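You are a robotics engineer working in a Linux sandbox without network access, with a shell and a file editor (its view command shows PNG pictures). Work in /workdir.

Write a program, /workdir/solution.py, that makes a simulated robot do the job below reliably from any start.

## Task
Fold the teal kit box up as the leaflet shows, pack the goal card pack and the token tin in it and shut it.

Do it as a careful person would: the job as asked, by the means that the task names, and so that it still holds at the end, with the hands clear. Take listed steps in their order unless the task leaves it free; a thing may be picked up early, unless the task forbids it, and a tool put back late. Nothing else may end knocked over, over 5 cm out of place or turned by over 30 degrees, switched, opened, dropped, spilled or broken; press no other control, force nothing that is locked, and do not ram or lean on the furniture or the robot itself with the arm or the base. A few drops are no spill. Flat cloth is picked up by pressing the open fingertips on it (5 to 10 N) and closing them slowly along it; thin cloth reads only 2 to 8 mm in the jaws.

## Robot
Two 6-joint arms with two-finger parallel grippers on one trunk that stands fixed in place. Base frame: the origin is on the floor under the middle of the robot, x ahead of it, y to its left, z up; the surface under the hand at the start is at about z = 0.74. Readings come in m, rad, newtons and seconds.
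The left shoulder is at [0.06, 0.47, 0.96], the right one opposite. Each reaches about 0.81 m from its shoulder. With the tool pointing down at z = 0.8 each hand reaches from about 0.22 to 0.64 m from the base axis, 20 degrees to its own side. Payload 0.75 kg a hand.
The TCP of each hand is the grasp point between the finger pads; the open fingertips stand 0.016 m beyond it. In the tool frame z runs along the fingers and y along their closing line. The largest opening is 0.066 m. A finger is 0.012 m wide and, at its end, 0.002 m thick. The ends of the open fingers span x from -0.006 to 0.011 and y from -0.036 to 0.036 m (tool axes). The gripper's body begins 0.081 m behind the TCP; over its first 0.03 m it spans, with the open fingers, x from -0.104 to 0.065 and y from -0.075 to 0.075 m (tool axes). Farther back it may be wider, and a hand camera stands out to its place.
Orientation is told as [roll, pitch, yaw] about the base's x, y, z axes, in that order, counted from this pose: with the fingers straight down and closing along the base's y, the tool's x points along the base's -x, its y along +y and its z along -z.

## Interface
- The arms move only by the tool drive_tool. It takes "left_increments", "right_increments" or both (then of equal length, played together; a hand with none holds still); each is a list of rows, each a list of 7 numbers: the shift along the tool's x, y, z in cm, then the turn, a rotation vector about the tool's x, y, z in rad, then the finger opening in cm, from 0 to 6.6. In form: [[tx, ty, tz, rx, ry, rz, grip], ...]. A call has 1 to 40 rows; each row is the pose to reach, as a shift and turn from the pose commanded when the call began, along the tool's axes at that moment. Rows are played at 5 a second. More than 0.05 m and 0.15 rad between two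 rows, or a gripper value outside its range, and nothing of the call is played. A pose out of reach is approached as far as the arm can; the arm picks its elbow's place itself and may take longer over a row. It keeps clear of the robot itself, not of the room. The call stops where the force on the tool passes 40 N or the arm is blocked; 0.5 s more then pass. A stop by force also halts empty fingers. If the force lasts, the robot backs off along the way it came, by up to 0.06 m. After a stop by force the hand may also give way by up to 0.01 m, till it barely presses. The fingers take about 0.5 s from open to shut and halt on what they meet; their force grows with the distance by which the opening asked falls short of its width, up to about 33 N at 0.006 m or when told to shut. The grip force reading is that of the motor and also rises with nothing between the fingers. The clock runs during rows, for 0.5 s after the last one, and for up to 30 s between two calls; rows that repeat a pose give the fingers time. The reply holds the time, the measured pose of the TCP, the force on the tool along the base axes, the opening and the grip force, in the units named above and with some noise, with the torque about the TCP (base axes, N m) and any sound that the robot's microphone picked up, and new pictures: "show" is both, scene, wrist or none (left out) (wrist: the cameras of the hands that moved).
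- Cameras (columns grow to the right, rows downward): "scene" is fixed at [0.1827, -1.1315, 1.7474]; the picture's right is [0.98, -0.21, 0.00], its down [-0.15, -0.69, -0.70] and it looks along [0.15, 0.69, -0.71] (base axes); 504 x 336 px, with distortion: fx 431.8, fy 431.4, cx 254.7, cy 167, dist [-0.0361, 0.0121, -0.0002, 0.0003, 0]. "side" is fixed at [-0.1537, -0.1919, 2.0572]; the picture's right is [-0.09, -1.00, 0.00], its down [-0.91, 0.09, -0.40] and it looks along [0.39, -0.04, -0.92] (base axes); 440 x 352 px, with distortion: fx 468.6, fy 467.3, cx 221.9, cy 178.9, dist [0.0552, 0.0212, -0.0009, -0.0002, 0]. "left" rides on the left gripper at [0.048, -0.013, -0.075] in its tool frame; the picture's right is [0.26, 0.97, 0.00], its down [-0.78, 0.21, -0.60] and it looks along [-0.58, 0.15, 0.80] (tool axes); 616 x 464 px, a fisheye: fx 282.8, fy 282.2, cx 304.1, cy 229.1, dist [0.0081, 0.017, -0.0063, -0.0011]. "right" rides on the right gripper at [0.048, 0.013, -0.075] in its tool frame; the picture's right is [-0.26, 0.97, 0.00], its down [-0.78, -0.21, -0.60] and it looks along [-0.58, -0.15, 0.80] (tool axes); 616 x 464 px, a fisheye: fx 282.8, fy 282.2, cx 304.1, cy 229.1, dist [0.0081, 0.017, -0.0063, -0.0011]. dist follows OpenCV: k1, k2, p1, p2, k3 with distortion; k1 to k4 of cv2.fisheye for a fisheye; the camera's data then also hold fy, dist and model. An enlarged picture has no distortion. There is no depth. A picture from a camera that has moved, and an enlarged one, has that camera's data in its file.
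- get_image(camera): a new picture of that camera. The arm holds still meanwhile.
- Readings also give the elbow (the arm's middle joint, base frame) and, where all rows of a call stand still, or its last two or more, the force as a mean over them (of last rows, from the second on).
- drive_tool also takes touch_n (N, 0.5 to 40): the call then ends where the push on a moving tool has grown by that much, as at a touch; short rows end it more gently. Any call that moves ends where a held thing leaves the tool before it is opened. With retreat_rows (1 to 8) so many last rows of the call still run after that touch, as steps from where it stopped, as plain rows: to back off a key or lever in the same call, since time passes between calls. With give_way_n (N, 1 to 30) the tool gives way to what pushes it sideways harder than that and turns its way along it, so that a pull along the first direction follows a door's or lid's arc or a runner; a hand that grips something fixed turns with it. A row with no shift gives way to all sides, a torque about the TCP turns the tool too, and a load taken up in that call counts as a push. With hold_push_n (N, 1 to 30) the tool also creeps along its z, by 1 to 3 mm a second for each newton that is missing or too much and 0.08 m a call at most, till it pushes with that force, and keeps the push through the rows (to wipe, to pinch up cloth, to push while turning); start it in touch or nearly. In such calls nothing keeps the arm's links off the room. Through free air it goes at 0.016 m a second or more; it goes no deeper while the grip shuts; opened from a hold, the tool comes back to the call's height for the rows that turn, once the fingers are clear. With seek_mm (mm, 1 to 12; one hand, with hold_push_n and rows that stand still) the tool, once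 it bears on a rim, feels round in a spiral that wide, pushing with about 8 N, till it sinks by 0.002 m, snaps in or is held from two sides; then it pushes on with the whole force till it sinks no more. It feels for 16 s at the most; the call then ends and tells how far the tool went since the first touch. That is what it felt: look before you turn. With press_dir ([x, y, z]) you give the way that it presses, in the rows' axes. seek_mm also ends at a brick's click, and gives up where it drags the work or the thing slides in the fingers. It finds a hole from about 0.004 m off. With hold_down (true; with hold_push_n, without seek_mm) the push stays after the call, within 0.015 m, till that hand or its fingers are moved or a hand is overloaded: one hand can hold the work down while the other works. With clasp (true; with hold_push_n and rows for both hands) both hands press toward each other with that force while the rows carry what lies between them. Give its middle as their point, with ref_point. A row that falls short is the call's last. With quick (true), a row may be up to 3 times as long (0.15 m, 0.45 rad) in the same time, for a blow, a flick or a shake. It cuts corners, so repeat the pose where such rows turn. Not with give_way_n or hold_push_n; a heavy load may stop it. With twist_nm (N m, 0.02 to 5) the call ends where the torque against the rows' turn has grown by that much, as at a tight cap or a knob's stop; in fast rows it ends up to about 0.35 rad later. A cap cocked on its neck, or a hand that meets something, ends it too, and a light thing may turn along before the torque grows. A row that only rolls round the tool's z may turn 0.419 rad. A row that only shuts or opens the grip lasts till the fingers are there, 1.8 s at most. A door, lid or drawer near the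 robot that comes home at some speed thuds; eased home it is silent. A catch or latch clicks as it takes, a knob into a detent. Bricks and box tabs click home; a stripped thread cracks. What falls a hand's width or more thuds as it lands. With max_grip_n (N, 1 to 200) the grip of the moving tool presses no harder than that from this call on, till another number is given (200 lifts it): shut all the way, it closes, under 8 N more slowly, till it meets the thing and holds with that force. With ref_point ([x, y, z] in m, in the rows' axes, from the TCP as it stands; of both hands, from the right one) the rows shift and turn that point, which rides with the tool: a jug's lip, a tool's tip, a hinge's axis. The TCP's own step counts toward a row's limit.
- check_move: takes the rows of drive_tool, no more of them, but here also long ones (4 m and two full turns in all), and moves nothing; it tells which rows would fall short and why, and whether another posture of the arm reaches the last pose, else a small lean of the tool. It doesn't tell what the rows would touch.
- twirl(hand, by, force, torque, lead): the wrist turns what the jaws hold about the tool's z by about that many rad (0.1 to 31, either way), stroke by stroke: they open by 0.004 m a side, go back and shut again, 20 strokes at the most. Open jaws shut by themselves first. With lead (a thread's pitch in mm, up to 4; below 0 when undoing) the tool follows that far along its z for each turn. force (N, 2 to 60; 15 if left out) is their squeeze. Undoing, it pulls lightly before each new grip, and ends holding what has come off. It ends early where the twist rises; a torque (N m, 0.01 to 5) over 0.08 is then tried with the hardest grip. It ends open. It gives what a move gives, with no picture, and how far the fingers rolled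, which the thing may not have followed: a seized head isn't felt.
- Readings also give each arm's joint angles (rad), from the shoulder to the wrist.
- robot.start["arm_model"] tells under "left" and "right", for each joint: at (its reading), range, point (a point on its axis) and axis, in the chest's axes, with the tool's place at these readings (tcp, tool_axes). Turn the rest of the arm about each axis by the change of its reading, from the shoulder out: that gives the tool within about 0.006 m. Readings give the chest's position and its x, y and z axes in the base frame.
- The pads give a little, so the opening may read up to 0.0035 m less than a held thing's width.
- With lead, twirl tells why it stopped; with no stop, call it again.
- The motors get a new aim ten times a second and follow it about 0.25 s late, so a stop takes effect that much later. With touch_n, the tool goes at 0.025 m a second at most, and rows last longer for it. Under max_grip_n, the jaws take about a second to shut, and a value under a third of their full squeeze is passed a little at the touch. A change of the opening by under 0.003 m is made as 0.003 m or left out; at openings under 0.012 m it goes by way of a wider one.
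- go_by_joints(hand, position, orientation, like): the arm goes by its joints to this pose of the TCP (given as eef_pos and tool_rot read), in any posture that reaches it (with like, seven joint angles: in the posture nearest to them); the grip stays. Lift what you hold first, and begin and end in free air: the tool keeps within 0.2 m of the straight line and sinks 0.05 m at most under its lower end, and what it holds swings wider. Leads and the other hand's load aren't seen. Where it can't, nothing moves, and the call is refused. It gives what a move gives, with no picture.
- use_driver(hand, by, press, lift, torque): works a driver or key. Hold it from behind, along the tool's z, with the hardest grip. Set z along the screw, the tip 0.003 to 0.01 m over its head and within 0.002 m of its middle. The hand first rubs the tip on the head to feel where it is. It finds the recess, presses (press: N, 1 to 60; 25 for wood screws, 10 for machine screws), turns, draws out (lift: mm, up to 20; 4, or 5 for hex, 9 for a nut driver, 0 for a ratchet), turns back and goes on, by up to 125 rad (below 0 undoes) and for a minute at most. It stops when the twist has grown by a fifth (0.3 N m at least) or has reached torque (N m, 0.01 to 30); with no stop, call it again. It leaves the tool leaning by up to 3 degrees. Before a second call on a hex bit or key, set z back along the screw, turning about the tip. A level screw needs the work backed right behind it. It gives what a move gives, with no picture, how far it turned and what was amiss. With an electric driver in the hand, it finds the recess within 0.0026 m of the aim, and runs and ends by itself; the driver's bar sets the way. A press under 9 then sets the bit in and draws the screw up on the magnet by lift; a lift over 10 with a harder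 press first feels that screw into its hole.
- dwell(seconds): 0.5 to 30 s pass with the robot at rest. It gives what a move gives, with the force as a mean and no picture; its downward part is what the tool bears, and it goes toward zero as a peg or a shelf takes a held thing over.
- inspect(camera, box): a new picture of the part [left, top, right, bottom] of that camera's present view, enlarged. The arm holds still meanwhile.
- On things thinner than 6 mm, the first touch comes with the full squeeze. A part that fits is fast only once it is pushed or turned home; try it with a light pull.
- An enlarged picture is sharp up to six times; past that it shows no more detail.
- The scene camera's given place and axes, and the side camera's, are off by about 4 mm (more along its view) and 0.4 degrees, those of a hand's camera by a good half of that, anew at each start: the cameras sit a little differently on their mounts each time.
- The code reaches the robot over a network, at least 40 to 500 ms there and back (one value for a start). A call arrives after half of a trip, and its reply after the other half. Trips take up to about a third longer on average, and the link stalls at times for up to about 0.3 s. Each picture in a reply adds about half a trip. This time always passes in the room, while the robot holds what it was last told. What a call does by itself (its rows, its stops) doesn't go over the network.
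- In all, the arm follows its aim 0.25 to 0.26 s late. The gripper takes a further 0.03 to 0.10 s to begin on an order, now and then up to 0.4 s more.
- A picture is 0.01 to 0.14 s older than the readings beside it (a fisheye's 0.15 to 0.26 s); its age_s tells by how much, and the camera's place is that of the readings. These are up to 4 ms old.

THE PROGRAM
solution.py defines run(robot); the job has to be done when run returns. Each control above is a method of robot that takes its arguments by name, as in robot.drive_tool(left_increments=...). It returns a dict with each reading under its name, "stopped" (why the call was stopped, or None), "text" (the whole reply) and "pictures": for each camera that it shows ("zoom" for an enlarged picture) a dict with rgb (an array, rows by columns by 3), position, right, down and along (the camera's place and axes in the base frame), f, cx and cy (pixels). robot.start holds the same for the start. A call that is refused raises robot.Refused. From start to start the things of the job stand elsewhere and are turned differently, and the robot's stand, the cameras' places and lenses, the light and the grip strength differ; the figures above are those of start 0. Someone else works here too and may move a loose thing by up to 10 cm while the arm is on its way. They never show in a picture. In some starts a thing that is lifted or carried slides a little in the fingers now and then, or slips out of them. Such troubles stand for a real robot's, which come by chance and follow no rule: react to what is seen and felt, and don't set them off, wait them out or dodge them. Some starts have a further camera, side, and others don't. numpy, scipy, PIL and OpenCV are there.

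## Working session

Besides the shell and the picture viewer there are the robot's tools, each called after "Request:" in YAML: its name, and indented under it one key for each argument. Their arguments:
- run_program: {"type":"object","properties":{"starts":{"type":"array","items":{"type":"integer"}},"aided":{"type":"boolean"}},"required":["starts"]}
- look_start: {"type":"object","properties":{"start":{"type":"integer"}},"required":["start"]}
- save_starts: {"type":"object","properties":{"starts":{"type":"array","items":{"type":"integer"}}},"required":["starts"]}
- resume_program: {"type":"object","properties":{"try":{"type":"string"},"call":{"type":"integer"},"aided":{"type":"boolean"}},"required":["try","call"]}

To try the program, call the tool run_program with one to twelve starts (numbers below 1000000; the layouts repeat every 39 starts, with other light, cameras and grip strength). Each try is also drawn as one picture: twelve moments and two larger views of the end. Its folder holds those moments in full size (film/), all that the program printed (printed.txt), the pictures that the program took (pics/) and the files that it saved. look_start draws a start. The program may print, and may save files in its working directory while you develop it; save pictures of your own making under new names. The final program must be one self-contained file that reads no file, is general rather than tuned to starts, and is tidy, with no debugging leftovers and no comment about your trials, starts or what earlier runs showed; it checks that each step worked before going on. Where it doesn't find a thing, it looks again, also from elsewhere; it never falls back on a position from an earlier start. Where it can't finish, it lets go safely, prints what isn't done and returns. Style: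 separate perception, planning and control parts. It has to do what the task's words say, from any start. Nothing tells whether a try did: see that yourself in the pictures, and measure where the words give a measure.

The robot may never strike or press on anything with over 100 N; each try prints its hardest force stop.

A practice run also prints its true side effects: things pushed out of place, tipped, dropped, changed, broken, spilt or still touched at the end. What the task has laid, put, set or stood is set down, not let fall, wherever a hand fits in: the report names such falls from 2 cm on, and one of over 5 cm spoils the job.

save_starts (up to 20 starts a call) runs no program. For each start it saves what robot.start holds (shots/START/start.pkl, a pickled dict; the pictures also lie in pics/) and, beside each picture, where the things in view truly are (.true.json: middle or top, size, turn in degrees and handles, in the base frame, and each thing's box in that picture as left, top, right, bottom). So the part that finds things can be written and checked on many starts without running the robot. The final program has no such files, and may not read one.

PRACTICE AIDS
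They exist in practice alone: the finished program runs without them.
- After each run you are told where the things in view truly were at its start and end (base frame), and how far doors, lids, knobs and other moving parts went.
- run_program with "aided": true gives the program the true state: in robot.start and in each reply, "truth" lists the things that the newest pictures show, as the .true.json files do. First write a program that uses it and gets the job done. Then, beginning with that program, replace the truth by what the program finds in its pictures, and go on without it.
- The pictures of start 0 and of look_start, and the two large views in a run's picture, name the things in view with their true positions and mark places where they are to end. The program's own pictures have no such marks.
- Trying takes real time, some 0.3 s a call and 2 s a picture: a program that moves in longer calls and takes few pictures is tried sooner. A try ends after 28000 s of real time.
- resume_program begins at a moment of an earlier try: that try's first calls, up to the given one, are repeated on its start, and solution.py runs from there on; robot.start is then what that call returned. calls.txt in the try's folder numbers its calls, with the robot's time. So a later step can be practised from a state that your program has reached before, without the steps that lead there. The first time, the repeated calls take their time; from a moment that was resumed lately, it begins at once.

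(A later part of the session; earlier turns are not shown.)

```bash
cd /workdir; wc -l src/*.py tools/*; cat src/00_head.py src/10_models.py
```

```text
     85 src/00_head.py
    280 src/10_models.py
     21 src/12_hand.py
     90 src/20_camera.py
    142 src/22_tracker.py
     42 src/24_calib.py
    101 src/26_scene.py
     67 src/30_mover.py
    346 src/32_steps.py
    164 src/33_stages.py
    292 src/34_planner.py
     30 src/36_views.py
    210 src/50_control.py
    194 src/60_job.py
      0 tools/__pycache__
     15 tools/an4.py
     25 tools/an4b.py
      3 tools/brief.sh
     30 tools/clear.py
     16 tools/corner.py
     87 tools/debug.py
     40 tools/dry.py
     22 tools/fake.py
     39 tools/holder.py
      2 tools/last.sh
      9 tools/lay.py
     29 tools/lib.py
      5 tools/maps.py
      4 tools/marks.py
     14 tools/mont.py
      1 tools/par.sh
     20 tools/probe.py
      2 tools/sub.py
     25 tools/top.py
      7 tools/track.py
   2459 total
"""Fold the teal kit box, pack the card pack and the token tin in it, and shut it.

Lengths are in mm, angles in degrees (joint angles in rad), forces in N.
Box frame: the origin lies on the table under the middle of the box floor, v points
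to the lid, u to the far side (to the right, seen from the box's front) and z up.
"""
import re
from collections import namedtuple
from functools import partial
from itertools import product

import cv2
import numpy as np
from scipy.ndimage import map_coordinates
from scipy.optimize import least_squares
from scipy.spatial import cKDTree
from scipy.spatial.transform import Rotation

LEFT, RIGHT = "left", "right"
HANDS = (LEFT, RIGHT)
OTHER = {LEFT: RIGHT, RIGHT: LEFT}
DEG = np.pi / 180
TABLE = 740.0
ATTEMPTS = 4
UP = np.array([0.0, 0.0, 1.0])
TOOL_DOWN = np.diag([-1.0, 1.0, -1.0])


class Trouble(Exception):
    """A step did not work."""


class Stopped(Trouble):
    """The robot ended a move early."""


def vec(*values):
    return np.array(values, float)


def sin(degrees):
    return np.sin(degrees * DEG)


def cos(degrees):
    return np.cos(degrees * DEG)


def wrap(degrees, period=360):
    return (degrees + period / 2) % period - period / 2


def rotation(vector):
    return cv2.Rodrigues(np.array(vector, float))[0]


def rotation_vector(matrix):
    return Rotation.from_matrix(matrix).as_rotvec()


def about(axis, degrees):
    """Rotation about the x (0), y (1) or z (2) axis; an array of angles gives a stack."""
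    c, s = cos(np.asarray(degrees, float)), sin(np.asarray(degrees, float))
    i, j = (axis + 1) % 3, (axis + 2) % 3
    matrix = np.zeros(c.shape + (3, 3))
    matrix[..., axis, axis] = 1
    matrix[..., i, i] = matrix[..., j, j] = c
    matrix[..., j, i], matrix[..., i, j] = s, -s
    return matrix


def attitude(heading=0, pitch=0, roll=0):
    """Tool axes: pitch points the fingers along the heading, roll to its left."""
    return about(2, heading) @ about(0, roll) @ about(1, -pitch) @ TOOL_DOWN


def leaning(heading, by, toward):
    """Tool axes with the wrist leant by an angle toward a compass direction."""
    return rotation(vec(-sin(toward), cos(toward), 0) * by * DEG) @ attitude(heading)


def length(vectors):
    return np.linalg.norm(vectors, axis=-1)


# ======================================================================================
# Models: the box, the things to pack, the arms and the grippers
# ======================================================================================

CARD = 2.7
MID = CARD / 2
FLOOR_U, FLOOR_V, WALL, WALL_TOP = 84.0, 71.6, 43.1, 6.7
EAR_V, WING_U, LID_V, FLAP_V = 68.2, 79.6, 114.7, 247.6
SIDE_NAME = {1: "far", -1: "near"}
END_NAME = {1: "back", -1: "front"}

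Panel = namedtuple("Panel", "parent hinge outward outline")


def make_panels():
    """The flat blank, parents first; outlines run counter-clockwise."""
    def mirrored(points):
        return [(-u, v) for u, v in points[::-1]]

    def both(points):
        return points + mirrored(points)

    panels = {
        "floor": Panel(None, None, None, both([(84, -71.6), (84, 71.6)])),
        "front wall": Panel("floor", (0, -71.6), (0, -1), both([(84, -114.7), (84, -71.6)])),
        "wall top": Panel("front wall", (0, -114.7), (0, -1), both([(81.5, -121.4), (81.5, -114.7)])),
        "inner wall": Panel("wall top", (0, -121.4), (0, -1), both(
            [(28, -162), (30, -164.7), (61, -164.7), (63, -162), (78.5, -162), (81.5, -121.4)])),
        "back wall": Panel("floor", (0, 71.6), (0, 1), both([(84, 71.6), (84, 114.7)])),
        "lid": Panel("back wall", (0, 114.7), (0, 1), both([(79.7, 114.7), (79.7, 247.6)])),
        "flap": Panel("lid", (0, 247.6), (0, 1), both([(74.5, 247.6), (63, 282)])),
    }
    for s, name in SIDE_NAME.items():
        placed = list if s > 0 else mirrored
        side = name + " side"
        panels[side] = Panel("floor", (84 * s, 0), (s, 0), placed(
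            [(84, -68.2), (127.2, -68.2), (127.2, 68.2), (84, 68.2)]))
        panels[name + " front ear"] = Panel(side, (0, -68.2), (0, -1), placed(
            [(86.8, -123.5), (115, -123.5), (125, -107), (125, -68.2), (86.8, -68.2)]))
        panels[name + " back ear"] = Panel(side, (0, 68.2), (0, 1), placed(
            [(86.8, 68.2), (125, 68.2), (125, 100), (115, 117.5), (86.8, 117.5)]))
        panels[name + " wing"] = Panel("lid", (79.6 * s, 0), (s, 0), placed(
            [(79.6, 120.5), (88, 123), (98, 131), (108, 144), (114.5, 158), (114.5, 227), (79.6, 240.5)]))
    return panels


PANELS = make_panels()
NAMES = list(PANELS)
HINGES = NAMES[1:]


def chain(name):
    """The hinges between the floor and a panel."""
    return [] if name == "floor" else chain(PANELS[name].parent) + [name]


def hull_lines(outline):
    """Outward normals and offsets of an outline's convex hull."""
    hull = cv2.convexHull(np.array(outline, np.float32))[:, 0].astype(float)
    edge = np.roll(hull, -1, 0) - hull
    normal = np.c_[edge[:, 1], -edge[:, 0]] / length(edge)[:, None]
    return normal, (hull * normal).sum(1)


HULLS = [hull_lines(panel.outline) for panel in PANELS.values()]
CARRIES = np.array([[hinge in chain(name) for hinge in HINGES] for name in NAMES])


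def outside_by(index, points):
    """How far points of a panel's plane lie outside its outline."""
    normal, offset = HULLS[index]
    return (points[..., :2] @ normal.T - offset).max(-1)


def crease_at(index, point):
    """The hinge on which a point of a panel's outline lies, or -1 on a cut edge."""
    for other, name in enumerate(NAMES):
        joined = PANELS[name].parent == NAMES[index] or PANELS[NAMES[index]].parent == name
        if joined and outside_by(other, point) < 0.5:
            return max(index, other) - 1
    return -1


def sample_panels(edge_step=4.0, face_step=13.0):
    """Rows of (panel, u, v, du, dv, hinge) along the outlines and of (panel, u, v) on the faces."""
    edges, faces = [], []
    for index, panel in enumerate(PANELS.values()):
        outline = np.array(panel.outline, float)
        for a, b in zip(outline, np.roll(outline, -1, 0)):
            count = int(length(b - a) / edge_step)
            for i in range(count):
                point = a + (b - a) * (i + 0.5) / count
                edges.append((index, *point, *(b - a) / length(b - a), crease_at(index, point)))
        low, high = outline.min(0) + 3, outline.max(0) - 3
        grid = product(*(np.linspace(a, b, int((b - a) / face_step) + 2) for a, b in zip(low, high)))
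        faces += [(index, *point) for point in grid if outside_by(index, np.array(point)) < -2.9]
    return np.array(edges), np.array(faces)


EDGE_SAMPLES, FACE_SAMPLES = sample_panels()


class Placed:
    """Something with a frame on the table, at a place (x, y, yaw)."""

    place = None

    @property
    def origin(self):
        return vec(*self.place[:2], TABLE)

    @property
    def axes(self):
        return about(2, self.place[2])

    def to_base(self, points):
        return np.asarray(points, float) @ self.axes.T + self.origin

    def to_own(self, points):
        return (np.asarray(points, float) - self.origin) @ self.axes


class Box(Placed):
    """Place and hinge angles of the box."""

    def __init__(self, state=()):
        self.state = np.zeros(3 + len(HINGES))
        self.state[:len(state)] = state
        self.place = self.state[:3]

    def __getitem__(self, hinge):
        return self.state[3 + HINGES.index(hinge)]

    def folded(self, angles):
        box = Box(self.state)
        for hinge, angle in angles.items():
            box.state[3 + HINGES.index(hinge)] = angle
        return box

    def moved(self, place):
        return Box(np.r_[place, self.state[3:]])

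    def rolled(self):
        """Whether the inner wall lies behind the upright front wall."""
        return self["front wall"] > 75 and self["wall top"] + self["inner wall"] > 160

    def settled(self):
        """A rolled front wall holds the sides and their front ears square, and the flap of a shut lid."""
        held = {f"{name} {part}": 89 for name in SIDE_NAME.values() for part in ("side", "front ear")}
        if self["back wall"] + self["lid"] > 170:
            held["flap"] = 86
        return self.folded(held) if self.rolled() else self

    def outline(self):
        return self.points(EDGE_SAMPLES)

    def frames(self):
        """For each panel, the turn and shift from the flat blank to the base frame."""
        frames = {"floor": (self.axes, self.origin)}
        for name, angle in zip(HINGES, self.state[3:]):
            parent, hinge, outward, _ = PANELS[name]
            turn, shift = frames[parent]
            fold = rotation(vec(outward[1], -outward[0], 0) * angle * DEG)
            pivot = vec(*hinge, MID)
            frames[name] = turn @ fold, shift + turn @ (pivot - fold @ pivot)
        return tuple(map(np.array, zip(*frames.values())))

    def points(self, samples=FACE_SAMPLES):
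        """Samples in the middle of the card, in the base frame."""
        turns, shifts = self.frames()
        index = samples[:, 0].astype(int)
        flat = np.c_[samples[:, 1:3], np.full(len(samples), MID)]
        return np.einsum("nij,nj->ni", turns[index], flat) + shifts[index]


THING_HEIGHT = 19.0
PLATE_EDGE, PLATE_HEIGHTS = 170.0, (50.0, 93.0)
TABLE_DEPTH = 490.0
LEAFLET_SLOPE, LEAFLET_HEIGHT = 0.73, 265.0


def outside(*gaps):
    """Distance from a region, given how far a point lies beyond each of its faces."""
    gaps = np.broadcast_arrays(*gaps)
    return np.sqrt(sum(np.maximum(gap, 0) ** 2 for gap in gaps)) + np.minimum(np.maximum.reduce(gaps), 0)


class Room(namedtuple("Room", "far end leaflet_foot leaflet_edge")):
    """The table's far edge (x) and left end (y), and the foot (x) and left edge (y) of the leaning leaflet."""

    def clearance(self, points):
        """How much room points in the base frame have to spare."""
        x, y, z = points[..., 0], points[..., 1], points[..., 2] - TABLE
        plate = outside(x - PLATE_EDGE, z - PLATE_HEIGHTS[1], PLATE_HEIGHTS[0] - z) - 20
        wall = self.far - x - np.where(z < 160, 15, 30)
        slope = (self.leaflet_foot + LEAFLET_SLOPE * z - x) / np.hypot(1, LEAFLET_SLOPE)
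        leaflet = outside(slope, y - self.leaflet_edge, z - LEAFLET_HEIGHT) - 12
        table = np.where(z < -4, y - self.end - 8, np.inf)
        return np.minimum(np.minimum(plate, wall), np.minimum(leaflet, table))

    def support(self, points):
        """How far points lie inside the table's outline."""
        return np.minimum(self.end - points[..., 1], points[..., 0] - (self.far - TABLE_DEPTH))


def body_clearance(points):
    """How much room commanded points have from the part of its body that the robot keeps its hands off."""
    return outside(points[..., 0] - PLATE_EDGE, points[..., 2] - TABLE - PLATE_HEIGHTS[1]) - 15


class Thing(Placed):
    """A flat thing with rounded corners, lying at some height; it is gripped across its own x axis."""

    def __init__(self, name, half, rounding, place=(0, 0, 0), base=0.0):
        self.name, self.half, self.rounding, self.place, self.base = name, vec(*half), rounding, vec(*place), base
        self.round = rounding == max(half)

    def moved(self, place, base=None):
        return Thing(self.name, self.half, self.rounding, place, self.base if base is None else base)

    def distance(self, points):
        own = self.to_own(points)
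        gaps = np.abs(own[..., :2]) - self.half + self.rounding
        return outside(outside(gaps[..., 0], gaps[..., 1]) - self.rounding, own[..., 2] - self.base - THING_HEIGHT)

    def rim(self, inset=0.0, count=48):
        """Points round the top face in its own frame."""
        angles = np.arange(count) * 360 / count
        rays = np.c_[cos(angles), sin(angles)]
        reach = self.half[0] - inset if self.round else 1 / np.abs(rays / (self.half - inset)).max(1)[:, None]
        return np.c_[rays * reach, np.full(count, self.base + THING_HEIGHT)]

    def outline(self):
        return self.to_base(np.vstack([self.rim(), self.rim() - THING_HEIGHT * UP]))


PACK = Thing("goal card pack", (28, 43), 0)
TIN = Thing("token tin", (27, 27), 27)


UPPER_ARM, FOREARM, HAND_LENGTH = np.hypot(59.5, 300.0), 300.0, 199.8
ELBOW_OFFSET = np.arctan2(59.5, 300.0)
JOINT_RANGE = np.array([(-175, 175), (-104, 70), (2, 178), (-175, 175), (-105, 126), (-175, 175)]) * DEG
JOINT_AXES = ((2, -1), (1, 1), (1, 1), (2, -1), (1, 1), (2, -1))
LINKS = np.array([(0, 0, 0), (59.5, 0, 300), (0, 0, 200), (0, 0, 100), (0, 0, 105), (0, 0, 94.8)])
SHOULDER = {LEFT: vec(60, 470, 960), RIGHT: vec(60, -470, 960)}


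def forward(hand, joints):
    """TCP, tool axes, and a point on and the direction of each joint's axis."""
    point, axes, pivots, directions = SHOULDER[hand], np.eye(3), [], []
    for (axis, sign), link, angle in zip(JOINT_AXES, LINKS, joints):
        pivots.append(point)
        directions.append(sign * axes[:, axis])
        axes = axes @ about(axis, sign * angle / DEG)
        point = point + axes @ link
    return point, axes, np.array(pivots), np.array(directions)


def inverse(hand, tcp, axes):
    """Joint angles (elbow up, wrist unflipped) for one pose or a stack of poses."""
    wrist = tcp - HAND_LENGTH * axes[..., 2] - SHOULDER[hand]
    out, height = np.hypot(wrist[..., 0], wrist[..., 1]), wrist[..., 2]
    bend = np.arccos(np.clip((out ** 2 + height ** 2 - UPPER_ARM ** 2 - FOREARM ** 2)
                             / (2 * UPPER_ARM * FOREARM), -1, 1))
    waist = -np.arctan2(wrist[..., 1], wrist[..., 0])
    upper = np.arctan2(out, height) - np.arctan2(FOREARM * np.sin(bend), UPPER_ARM + FOREARM * np.cos(bend))
    rest = about(1, -(upper + bend) / DEG) @ about(2, waist / DEG) @ axes
    return np.stack([waist, upper - ELBOW_OFFSET, bend + ELBOW_OFFSET,
                     -np.arctan2(rest[..., 1, 2], rest[..., 0, 2]),
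                     np.arccos(np.clip(rest[..., 2, 2], -1, 1)),
                     -np.arctan2(rest[..., 2, 1], -rest[..., 2, 0])], -1)


def tool_pose(reply, hand):
    """The TCP and the tool axes as a reply reads them."""
    axes = Rotation.from_euler("xyz", reply[hand + "_tool_rot"]).as_matrix() @ TOOL_DOWN
    return 1000 * np.array(reply[hand + "_eef_pos"]), axes

wc: tools/__pycache__: Is a directory
```

```bash
cd /workdir; cat src/30_mover.py src/32_steps.py
```

```text
# ======================================================================================
# Planning: waypoints
# ======================================================================================

TIP = vec(3, 0, 16)
FREE = (0, 0, 0)

Pose = namedtuple("Pose", "tcp axes grip force point")
Pose.__doc__ = "A hand's pose in the base frame, its opening, and the force that a point of it exerts."

Way = namedtuple("Way", "at axes point grip force step turn rows", defaults=(None,) * 5 + (20, 0.11, 1))
Way.__doc__ = """A waypoint in the box frame: the tool's point goes to a place with given axes, opening and force.
What is left out stays as it is; step (mm) and turn (rad) limit one row."""


class Mover:
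    """Turns waypoints into rows of poses."""

    def __init__(self):
        self.work, self.clicks = Box(), 0
        self.pose = {hand: Pose(np.zeros(3), TOOL_DOWN, OPEN, np.zeros(3), TIP) for hand in HANDS}

    def goal(self, pose, way):
        point = pose.point if way.point is None else vec(*way.point)
        axes = pose.axes if way.axes is None else self.work.axes @ way.axes
        at = pose.tcp + pose.axes @ point if way.at is None else self.work.to_base(way.at)
        force = pose.force if way.force is None else self.work.axes @ vec(*way.force)
        return Pose(at - axes @ point, axes, pose.grip if way.grip is None else way.grip, force, point)

    def legs(self, hand, ways):
        """Start, goal and number of rows for each waypoint."""
        pose, legs = self.pose[hand], []
        for way in ways:
            goal = self.goal(pose, way)
            shift = goal.tcp - pose.tcp + (goal.axes - pose.axes) @ goal.point
            size = max(way.rows, length(shift) / way.step, length((goal.force - pose.force) * (1, 1, 0.5)) / 3.5,
                       length(rotation_vector(pose.axes.T @ goal.axes)) / way.turn)
            legs.append((pose, goal, int(np.ceil(size - 1e-6))))
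            pose = goal
        return legs

    @staticmethod
    def between(start, goal, share):
        axes = start.axes @ rotation(rotation_vector(start.axes.T @ goal.axes) * share)
        at = (1 - share) * (start.tcp + start.axes @ goal.point) + share * (goal.tcp + goal.axes @ goal.point)
        return goal._replace(tcp=at - axes @ goal.point, axes=axes, force=start.force + (goal.force - start.force) * share)

    def move(self, **ways):
        """Move one hand or both; lists of equal length keep in step. Options of drive_tool may come along."""
        options = {key: ways.pop(key) for key in list(ways) if key not in HANDS}
        legs = {hand: self.legs(hand, ways[hand]) for hand in ways}
        counts = {hand: [leg[2] for leg in legs[hand]] for hand in ways}
        if len(ways) == 2 and len(legs[LEFT]) == len(legs[RIGHT]):
            counts = dict.fromkeys(HANDS, np.maximum(*counts.values()))
        self.play({hand: [self.between(start, goal, (i + 1) / count)
                          for (start, goal, _), count in zip(legs[hand], counts[hand]) for i in range(count)]
                   for hand in ways}, **options)

    def go(self, hand, *ways, **options):
        self.move(**{hand: ways}, **options)

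    def aim(self, hand):
        """Where the hand's working point is meant to be, in the box frame."""
        pose = self.pose[hand]
        return self.work.to_own(pose.tcp + pose.axes @ pose.point)


# ======================================================================================
# Planning: the hands' moves for each fold
# ======================================================================================

PRESS = 15.0
SHUT = 0.0
HEEL, TOE = (9, 0, 16), (-3, 0, 16)     # the fingertips' edges that touch first when the tool is pitched
ROLLED = 57                             # the most that a hand can roll with a fingertip on the table


def springy(angle):
    """The part of a first fold that springs back."""
    return min(angle, 22.5 + 0.325 * (angle - 22.5))


def direction(degrees, s=1):
    """A direction in the v-z plane, counted from the v axis (s = 1) or from its opposite (s = -1)."""
    return vec(0, s * cos(degrees), sin(degrees))


class Crease(namedtuple("Crease", "pivot flat raised radius offset stiffness rest lowest")):
    """A panel that a fingertip pushes round its crease, from the direction flat toward raised.

    The fingertip stays at a radius from the crease and an offset behind the panel.
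    """

    def axes(self, angle):
        flat, raised = vec(*self.flat), vec(*self.raised)
        return np.array([cos(angle) * flat + sin(angle) * raised, cos(angle) * raised - sin(angle) * flat,
                         np.cross(flat, raised)])

    def at(self, angle):
        point = self.pivot + vec(self.radius, -self.offset, 0) @ self.axes(angle)
        return np.maximum(point, (-np.inf, -np.inf, self.lowest))

    def force(self, angle):
        return vec(0, self.stiffness * np.clip(angle - self.rest, 0, springy(angle)) / self.radius, 0)


def press_on(spot, force=PRESS):
    return [Way(spot + 28 * UP, step=14), Way(spot + 8 * UP, step=10), Way(spot, step=3), Way(force=-force * UP)]


def lift_off(spot, height=90):
    return [Way(force=FREE), Way(spot + 25 * UP, step=10), Way(spot + height * UP)]


def bracing(force):
    """For the hand that holds the box down while the other one pushes with a force."""
    return Way(force=(-force[0] / 2, -force[1] / 2, -PRESS))


def capped(vector, limit):
    return vector * min(1, limit / (length(vector) + 1e-9))


def swing(hands, hand, crease, angles, limit=6, posture=lambda angle: None):
    """Push a panel through the angles, adding the force that turns out to be missing. Returns the last force."""
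    extra = np.zeros(3)
    for angle in angles:
        force = crease.force(angle) @ crease.axes(angle) + extra
        hands.move(**{hand: [Way(crease.at(angle), posture(angle), force=force, step=3.5)],
                      OTHER[hand]: [bracing(force)]})
        if hands.tip(OTHER[hand])[2] > hands.aim(OTHER[hand])[2] + 8:
            raise Trouble("the box is lifting the hand that holds it down")
        extra = capped(extra + 0.7 * hands.missing(hand), limit)
    return force @ crease.axes(angles[-1]).T


def overfold(hands, hand, crease, first, peak, back, limit=6, posture=lambda angle: None):
    """Bend a crease so far that it stays where it should, and let it spring back."""
    first = max(first, crease.rest - 15)
    force = swing(hands, hand, crease, [*np.linspace(first, peak, int((peak - first) / 16) + 2), peak], limit, posture)
    angles = np.linspace(peak, back, 4)[1:]
    forces = [share * force @ crease.axes(angle) for angle, share in zip(angles, (0.5, 0.2, 0))]
    hands.move(**{hand: [Way(crease.at(a), posture(a), force=f, step=5) for a, f in zip(angles, forces)],
                  OTHER[hand]: [bracing(f) for f in forces]})


def strain(hands, steps, limit, tries=1):
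    """Take both hands through pairs of waypoints, adding the forces that turn out to be missing."""
    extra = {hand: np.zeros(3) for hand in HANDS}
    for ways in steps:
        guided = [hand for hand, way in ways.items() if way.at is not None]
        for _ in range(tries):
            hands.move(**{hand: [way._replace(force=way.force + extra[hand])] for hand, way in ways.items()})
            for hand in guided:
                extra[hand] = capped(extra[hand] + 0.65 * hands.missing(hand), limit)
            if all(length(hands.tip(hand) - hands.aim(hand)) < 5 for hand in guided):
                break


def on_lid(u, radius, angle):
    return vec(u, LID_V, 2) + radius * direction(angle)


def crease_lid(hands, peak):
    """Lift the lid by its flap, beyond the table's end, while the back wall is held down."""
    u, spot = 30, vec(-55, 98, 2)

    def arc(first, last, count, step):
        return [Way(on_lid(u, 147, angle) - 5 * UP, step=step) for angle in np.linspace(first, last, count)]

    hands.approach(left=Way((u, 305, 110), attitude(0, 0, -55), (3, 33, 16), OPEN),
                   right=Way(spot + (0, -30, 80), attitude(90, 42), HEEL, SHUT))
    hands.move(left=[Way((u, 305, 40)), Way((u, 300, -14), step=8), Way((u, 262, -14), step=8)],
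               right=press_on(spot, 14))
    hands.go(LEFT, *arc(0, peak, 13, 10), Way(), *arc(peak, 25, 7, 14), Way((u, 305, 70), step=12))
    hands.move(left=[Way((u, 305, 150))], right=lift_off(spot))


OVER_LID = Way((0, 140, 110), attitude(-90, 5), TIP, SHUT)


def reach_under(hands, panel, ways):
    """Get the right hand's lower finger under a panel. Pressing the creased lid down tips the blank up for that."""
    if hands.work[panel] < 28:
        hands.go(LEFT, Way(on_lid(0, 40, 50), step=15), *[Way(on_lid(0, 40, a), step=5) for a in (35, 20, 7)],
                 Way(force=-2 * UP))
    hands.go(RIGHT, *ways)
    if hands.work[panel] < 28:
        hands.go(LEFT, Way(force=FREE), *[Way(on_lid(0, 40, a), step=5) for a in (25, 45)], Way((0, 140, 75), step=15))


def fold_side(hands, s, peak):
    name, v, spot = SIDE_NAME[s] + " side", -58, vec(-30 * s, 10, 2)
    hands.approach(left=OVER_LID, right=Way((143 * s, v - 36, 110), attitude(27 * s, 0, ROLLED), (3, -35, 4), OPEN))
    reach_under(hands, name, [Way((143 * s, v - 36, 30), step=15), Way((142 * s, v - 34, 11), step=8),
                              Way((122 * s, v, 8), step=8)])
    hands.go(LEFT, Way(spot + 65 * UP, attitude(-90, 20), HEEL, OPEN), *press_on(spot))
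    crease = Crease((FLOOR_U * s, v, MID), (s, 0, 0), UP, 30, 9.35, 3.6, hands.work[name], 8)
    overfold(hands, RIGHT, crease, 30, peak, 80)
    hands.move(left=lift_off(spot), right=[Way((125 * s, v, 40), step=6), Way((125 * s, v, 110))])


def fold_ear(hands, s, f, peak):
    """Push the front (f = -1) or back (f = 1) ear of a side round, while the other hand holds the opposite wall."""
    hand, name = (LEFT if f > 0 else RIGHT), f"{SIDE_NAME[s]} {END_NAME[f]} ear"
    side, spot = min(hands.work[SIDE_NAME[s] + " side"], 88), vec(0, -92 * f, 2)
    inward = vec(-s * sin(side), 0, cos(side))
    pivot = vec(FLOOR_U * s, EAR_V * f, MID) + 17 * vec(s * cos(side), 0, sin(side))
    crease = Crease(pivot, (0, f, 0), inward, 35, 8, 1.1, hands.work[name], 10)

    def posture(angle):
        lean = vec(s * np.interp(angle, (25, 90, 150), (23, 0, -20)), f * np.interp(angle, (0, 70), (10, 20)))
        return leaning(-55 * f * (s > 0), length(lean), np.arctan2(lean[1], lean[0]) / DEG)

    first = max(crease.rest - 25, 0)
    entry = crease._replace(offset=22).at(first)
    hands.approach(**{hand: Way(entry + 90 * UP, posture(0), (3, 0, 14), SHUT),
                      OTHER[hand]: Way(spot + 90 * UP, attitude(90 * f, 20), HEEL, OPEN)})
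    hands.move(**{hand: [Way(entry + 40 * UP), Way(entry, step=10)], OTHER[hand]: press_on(spot)})
    overfold(hands, hand, crease, first + 20, peak, 70, 3, posture)
    clear = crease._replace(offset=16).at(65)
    hands.move(**{hand: [Way(clear, step=6), Way(clear + 90 * UP, step=15)], OTHER[hand]: lift_off(spot)})


def on_inner_wall(wall, top, inner, radius):
    """A point in the inner wall at given hinge angles, and the direction in which folding moves it."""
    point = vec(0, -FLOOR_V, MID) + WALL * direction(wall, -1) + WALL_TOP * direction(wall + top, -1)
    return point + radius * direction(wall + top + inner, -1), direction(wall + top + inner + 90, -1)


def crease_inner_wall(hands):
    """Pinch the inner wall and turn it up, so that it will lean inward once the front wall stands."""
    pinch = vec(0, -141, 28)

    def turned(wall, top, inner, share=1.0):
        return Way(on_inner_wall(wall, top, inner, 19.6)[0], attitude(0, 0, 90 - wall - top - inner), TIP,
                   force=-2.8 * share * UP, step=4, turn=0.1)

    hands.approach(left=OVER_LID, right=Way((0, -205, 80), attitude(0, 0, ROLLED), (3, -33, 16), OPEN))
    reach_under(hands, "front wall", [Way((0, -200, 38), step=12), Way(pinch, step=10)])
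    hands.move(left=[Way((0, 170, 130))],
               right=[*[Way(pinch, point=(3, -w / 2, 16), grip=w) for w in (55, 44, 33, 22, 12)],
                      Way(pinch, point=(3, -1, 16), grip=SHUT, rows=4)])
    hands.go(RIGHT, turned(8, 16, 28), turned(3, 20, 50), turned(2, 22, 75), turned(2, 22, 95), Way(rows=2),
             turned(2, 12, 75, 0.5), turned(2, 4, 52, 0), Way(grip=30, rows=3))
    hands.go(RIGHT, Way(hands.aim(RIGHT) + (0, -25, 40), step=10), Way(hands.aim(RIGHT) + (0, -40, 80)))


def rolled(u, top, inner):
    """The right hand with one fingertip on the inner wall and the other behind the upright front wall."""
    height, radius = 27, 30
    point, push = on_inner_wall(90, top, inner, radius)
    force = 3.6 * max(inner - 54, 0) / radius * push
    raising = point[2] * force[1] - (point[1] + FLOOR_V) * force[2]
    force += (0, max(140 - raising, 0) / height, 0)
    upper, lower = point - MID * push + (u, 0, 0), vec(u, -FLOOR_V - MID, height)
    span = upper - lower
    return Way((upper + lower) / 2, attitude(0, 0, min(np.arctan2(span[2], span[1]) / DEG, ROLLED)), TIP,
               length(span), force, 4, 0.1)


def roll_front(hands, u):
    """Raise the front wall and roll the inner wall down over the ears; the right hand ends up pinching both."""
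    spot = vec(-6, 34, 2)
    hands.approach(left=OVER_LID, right=Way((u, -175, 90), attitude(0, 0, ROLLED), (3, -33, 16), OPEN))
    reach_under(hands, "front wall", [Way((u, -175, 60)), Way((u, -98, 18), step=10)])
    hands.go(LEFT, Way(spot + 80 * UP, attitude(-90, 31), HEEL, SHUT), *press_on(spot))
    swing(hands, RIGHT, Crease((u, -FLOOR_V, MID), (0, -1, 0), UP, 27, 2, 3.4, hands.work["front wall"], 5), (45, 60, 73, 82), 3)
    ways = [rolled(u, *angles) for angles in ((0, 35), (0, 60), (3, 75))]
    strain(hands, [{RIGHT: way, LEFT: bracing(way.force)} for way in ways], 2)
    for v, z, roll, grip, weight in ((-58, 39, 32, 36, 5), (-58, 35, 22, 31, 8), (-59, 31, 14, 28, 10), (-60, 27, 8, 24, 11)):
        force = vec(0, 2.5 - 0.4 * weight, -weight)
        hands.move(left=[bracing(force)], right=[Way((u, v, z), attitude(0, 0, roll), TIP, grip, force, 2, 0.05)])
    for _ in range(ATTEMPTS):
        hands.go(RIGHT, Way(grip=SHUT, rows=6))
        if hands.width(RIGHT) < 11:
            break
        width = hands.width(RIGHT)
        hands.go(RIGHT, Way((u, width / 2 - FLOOR_V, 20), force=(0, -1, -10), grip=width + 6, rows=4))
    pinch = vec(u, -68.5, np.clip(hands.tip(RIGHT)[2], 5, 25))
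    hands.move(left=[Way(force=FREE), Way(spot + (0, 8, 20), step=10), Way(spot + (-20, 30, 65))],
               right=[Way(pinch + (0, 2, 0), force=FREE), Way(pinch, attitude(0, 0, 3)), Way(pinch, attitude())])
    if hands.width(RIGHT) > 14:
        raise Trouble("the inner wall doesn't go down")


def lock_front(hands):
    """Roll the front wall over and press on its ridge till the tabs click home."""
    def press(hand, spot, force):
        hands.go(hand, Way(spot + 30 * UP), Way(spot + 8 * UP, step=8), Way(spot, step=2), Way(force=-force * UP))

    u, posture, clicks = 50, leaning(-90, 18, 170), hands.clicks
    pinched = not hands.work.rolled()
    if pinched:
        roll_front(hands, u)
        hands.go(LEFT, Way((-62, 55, 80), posture, TIP))
    else:
        hands.approach(left=Way((-62, -50, 110), posture, TIP, SHUT), right=Way((u, -68, 110), attitude(), TIP, SHUT))
    v = hands.tip(RIGHT)[1] + 0.5
    press(LEFT, vec(-62, v, 47), 18)
    for force in (18, 25, 28) * pinched:
        hands.go(LEFT, Way(force=-force * UP))
        hands.go(RIGHT, Way(grip=12, rows=5))
        if hands.clicks > clicks:
            break
        hands.go(RIGHT, Way(grip=SHUT, rows=4))
    if pinched:
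        hands.go(RIGHT, Way(grip=30, rows=3), Way((u, v, 85), step=12))
    if hands.clicks < clicks + 2:
        hands.go(RIGHT, Way(grip=SHUT, rows=2))
        press(RIGHT, vec(u, v, 46), 18)
        hands.move(**{hand: [Way(force=-27 * UP), Way(rows=3)] for hand in HANDS})
        hands.go(RIGHT, *lift_off(vec(u, v, 46), 40))
    hands.move(left=[*lift_off(vec(-62, v, 47), 35), Way((-62, 20, 120))], right=[Way((u, v - 40, 120), rows=8)])


ABOVE_LID = (145, 95)


def hold_lid(hands, u):
    hands.go(RIGHT, Way(on_lid(u, 45, 40), step=12), *[Way(on_lid(u, 45, a), step=5) for a in (28, 14, 0)],
             Way(force=-PRESS * UP))


def free_lid(hands, u):
    hands.go(RIGHT, Way(force=FREE), *[Way(on_lid(u, 45, a), step=5) for a in (14, 28, 45)],
             Way((u, *ABOVE_LID), step=12))


def fold_wing(hands, s, peak):
    name, v = SIDE_NAME[s] + " wing", 218
    hands.approach(left=Way((126 * s, v + 50, 140), attitude(-22 * s, 0, -ROLLED), (3, 30, 4), 56),
                   right=Way((0, *ABOVE_LID), attitude(0, 0, 26), TIP, SHUT))
    hands.go(LEFT, Way((128 * s, v + 50, 55), step=15), Way((124 * s, v + 30, 35), step=10), Way((109 * s, v, 11), step=8))
    hold_lid(hands, 0)
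    overfold(hands, LEFT, Crease((WING_U * s, v, MID), (s, 0, 0), UP, 26, 9.35, 3.2, hands.work[name], 8), 30, peak, 95)
    hands.move(left=[Way((100 * s, v, 60), step=6), Way((100 * s, v + 30, 130))], right=[bracing(FREE)])
    free_lid(hands, 0)


def fold_flap(hands, peak):
    u, held = 35, -45
    hands.approach(left=Way((u, 320, 130), attitude(0, 0, -ROLLED), (3, 34, 15), OPEN),
                   right=Way((held, *ABOVE_LID), attitude(0, 0, 26), TIP, SHUT))
    hands.go(LEFT, Way((u, 330, 45), step=15), Way((u, 274, 10), step=8))
    hold_lid(hands, held)
    overfold(hands, LEFT, Crease((u, FLAP_V, MID), (0, 1, 0), UP, 26, 2.35, 3.2, hands.work["flap"], 2), 35, peak, 60)
    hands.move(left=[Way((u, 285, 45), step=6), Way((u, 300, 130))], right=[bracing(FREE)])
    free_lid(hands, held)


FRONT_RIDGE = vec(0, -62, 45)
OVER_RIDGE = Way(FRONT_RIDGE + (0, -10, 70), attitude(-90, -40), TOE, OPEN)


def behind_lid(wall, lid, radius, offset=2.5):
    """A point behind the lid at given hinge angles, and the direction in which shutting moves it."""
    push = direction(wall + lid + 90)
    return vec(0, FLOOR_V, MID) + WALL * direction(wall) + radius * direction(wall + lid) - offset * push, push


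def raise_back_wall(hands):
    """Slide the fingertips down behind the lid and push the back wall upright."""
    hands.approach(left=Way((0, 310, 130), attitude(-90, 49), TOE, SHUT), right=OVER_RIDGE)
    hands.move(left=[Way((0, 290, 35), step=15), Way((0, 215, 20), step=8)], right=press_on(FRONT_RIDGE, 14))
    hands.go(LEFT, *[Way(behind_lid(wall, lid, 100)[0], step=8) for wall, lid in ((0, 24), (3, 37), (5, 50), (7, 58))],
             Way(behind_lid(7, 58, 60)[0], step=8), Way(behind_lid(7, 58, 30)[0], force=(0, -2, 0), step=6),
             Way((0, 116, 10), force=(0, -3, 0), step=4))

    def pushed(angle, radius=33, share=1.0):
        push = direction(angle + 90)
        force = share * (3.4 * springy(angle) / radius * push - (0, 1.5 * (angle < 40), 0))
        return Way(vec(0, FLOOR_V, MID) + radius * direction(angle) - (6 - angle / 18) * push, force=force, step=4)

    ways = [pushed(22, 38), pushed(34, 35), pushed(50), pushed(70), pushed(90), pushed(93)]
    strain(hands, [{LEFT: way, RIGHT: bracing(way.force)} for way in ways], 5)
    hands.move(left=[pushed(80, share=0.6), pushed(60, share=0.2), pushed(40, share=0), Way((0, 150, 35))],
               right=[bracing(FREE)])
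    hands.move(left=[Way((0, 230, 90)), Way((0, 250, 200))], right=lift_off(FRONT_RIDGE, 70))


def spanning(lid, force):
    """The left hand with its lower finger behind the upright back wall and its upper one on the lid."""
    points = np.array([behind_lid(90, lid, radius, 2.35)[0] for radius in np.linspace(40, 66, 261)])
    back = FLOOR_V + MID - points[:, 1]
    down = np.sqrt(np.maximum((OPEN + 1) ** 2 - back ** 2, 0))
    i = np.abs(points[:, 2] - down - (24 + 0.4 * (90 - lid))).argmin()
    return Way(points[i], attitude(0, 0, -np.arctan2(down[i], back[i]) / DEG), force=vec(*force), step=3, turn=0.06)


def shut_lid(hands):
    """Bring the lid over, bend the flap in behind the front wall and press the lid home."""
    def pushed(wall, lid, roll):
        point, push = behind_lid(wall, lid, 58, 2.35)
        return Way(point, attitude(0, 0, -roll), force=3.4 * max(lid - 33, 0) / 58 * push, step=5)

    hands.approach(left=Way((0, 240, 200), attitude(0, 0, -48), (3, -34, 16), OPEN), right=OVER_RIDGE)
    hands.move(left=[Way((0, 200, 120)), Way((0, 160, 100))], right=press_on(FRONT_RIDGE, 14))
    hands.go(LEFT, pushed(35, 28, 48), pushed(48, 33, 48), pushed(60, 38, 46), pushed(75, 44, 42), pushed(85, 50, 38),
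             pushed(90, 56, 35), spanning(62, (0, -1.5, -1.6)))
    hands.move(left=[Way(force=-1.6 * UP)], right=[Way(force=FREE)])
    hands.go(RIGHT, Way((0, -68, 54), step=5), Way((0, -84, 57), step=6), Way((0, -95, 70), attitude(-90, -25), step=8))
    tucks = [(62, -76, 68, 0, 1.6), (62, -69, 63, 1.5, 1.6), (62, -62, 59, 2.8, 1.6), (62, -57, 56, 3.2, 1.6),
             (62, -57, 56, 3.2, 1.6), (67, -56, 51, 3.5, 3), (72, -56, 50, 3.5, 7), (77, -57, 50, 4, 9), (81, -61, 50, 3, 10)]
    strain(hands, [{LEFT: spanning(lid, (0, -push, -weight)),
                    RIGHT: Way((0, v, z), force=vec(0, push, 0.2 * weight * (lid > 62)), step=3)}
                   for lid, v, z, push, weight in tucks], 4)
    hands.move(left=[spanning(86, (0, 0, -10))], right=[Way((0, -75, 53), force=FREE, step=4)])
    edge = vec(0, -45, 46)
    hands.go(RIGHT, Way((0, -75, 85), step=8), Way(edge + 39 * UP, step=8), Way(edge, step=4), Way(force=-6 * UP))
    start = hands.aim(LEFT)
    hands.go(LEFT, Way(force=FREE), Way(start + (0, 10, 25), step=4), Way(start + (0, 90, 120)))
    hands.go(RIGHT, Way(force=FREE), Way(edge + 14 * UP, step=2), Way(edge + 54 * UP, step=8), Way((0, -120, 130)))
```

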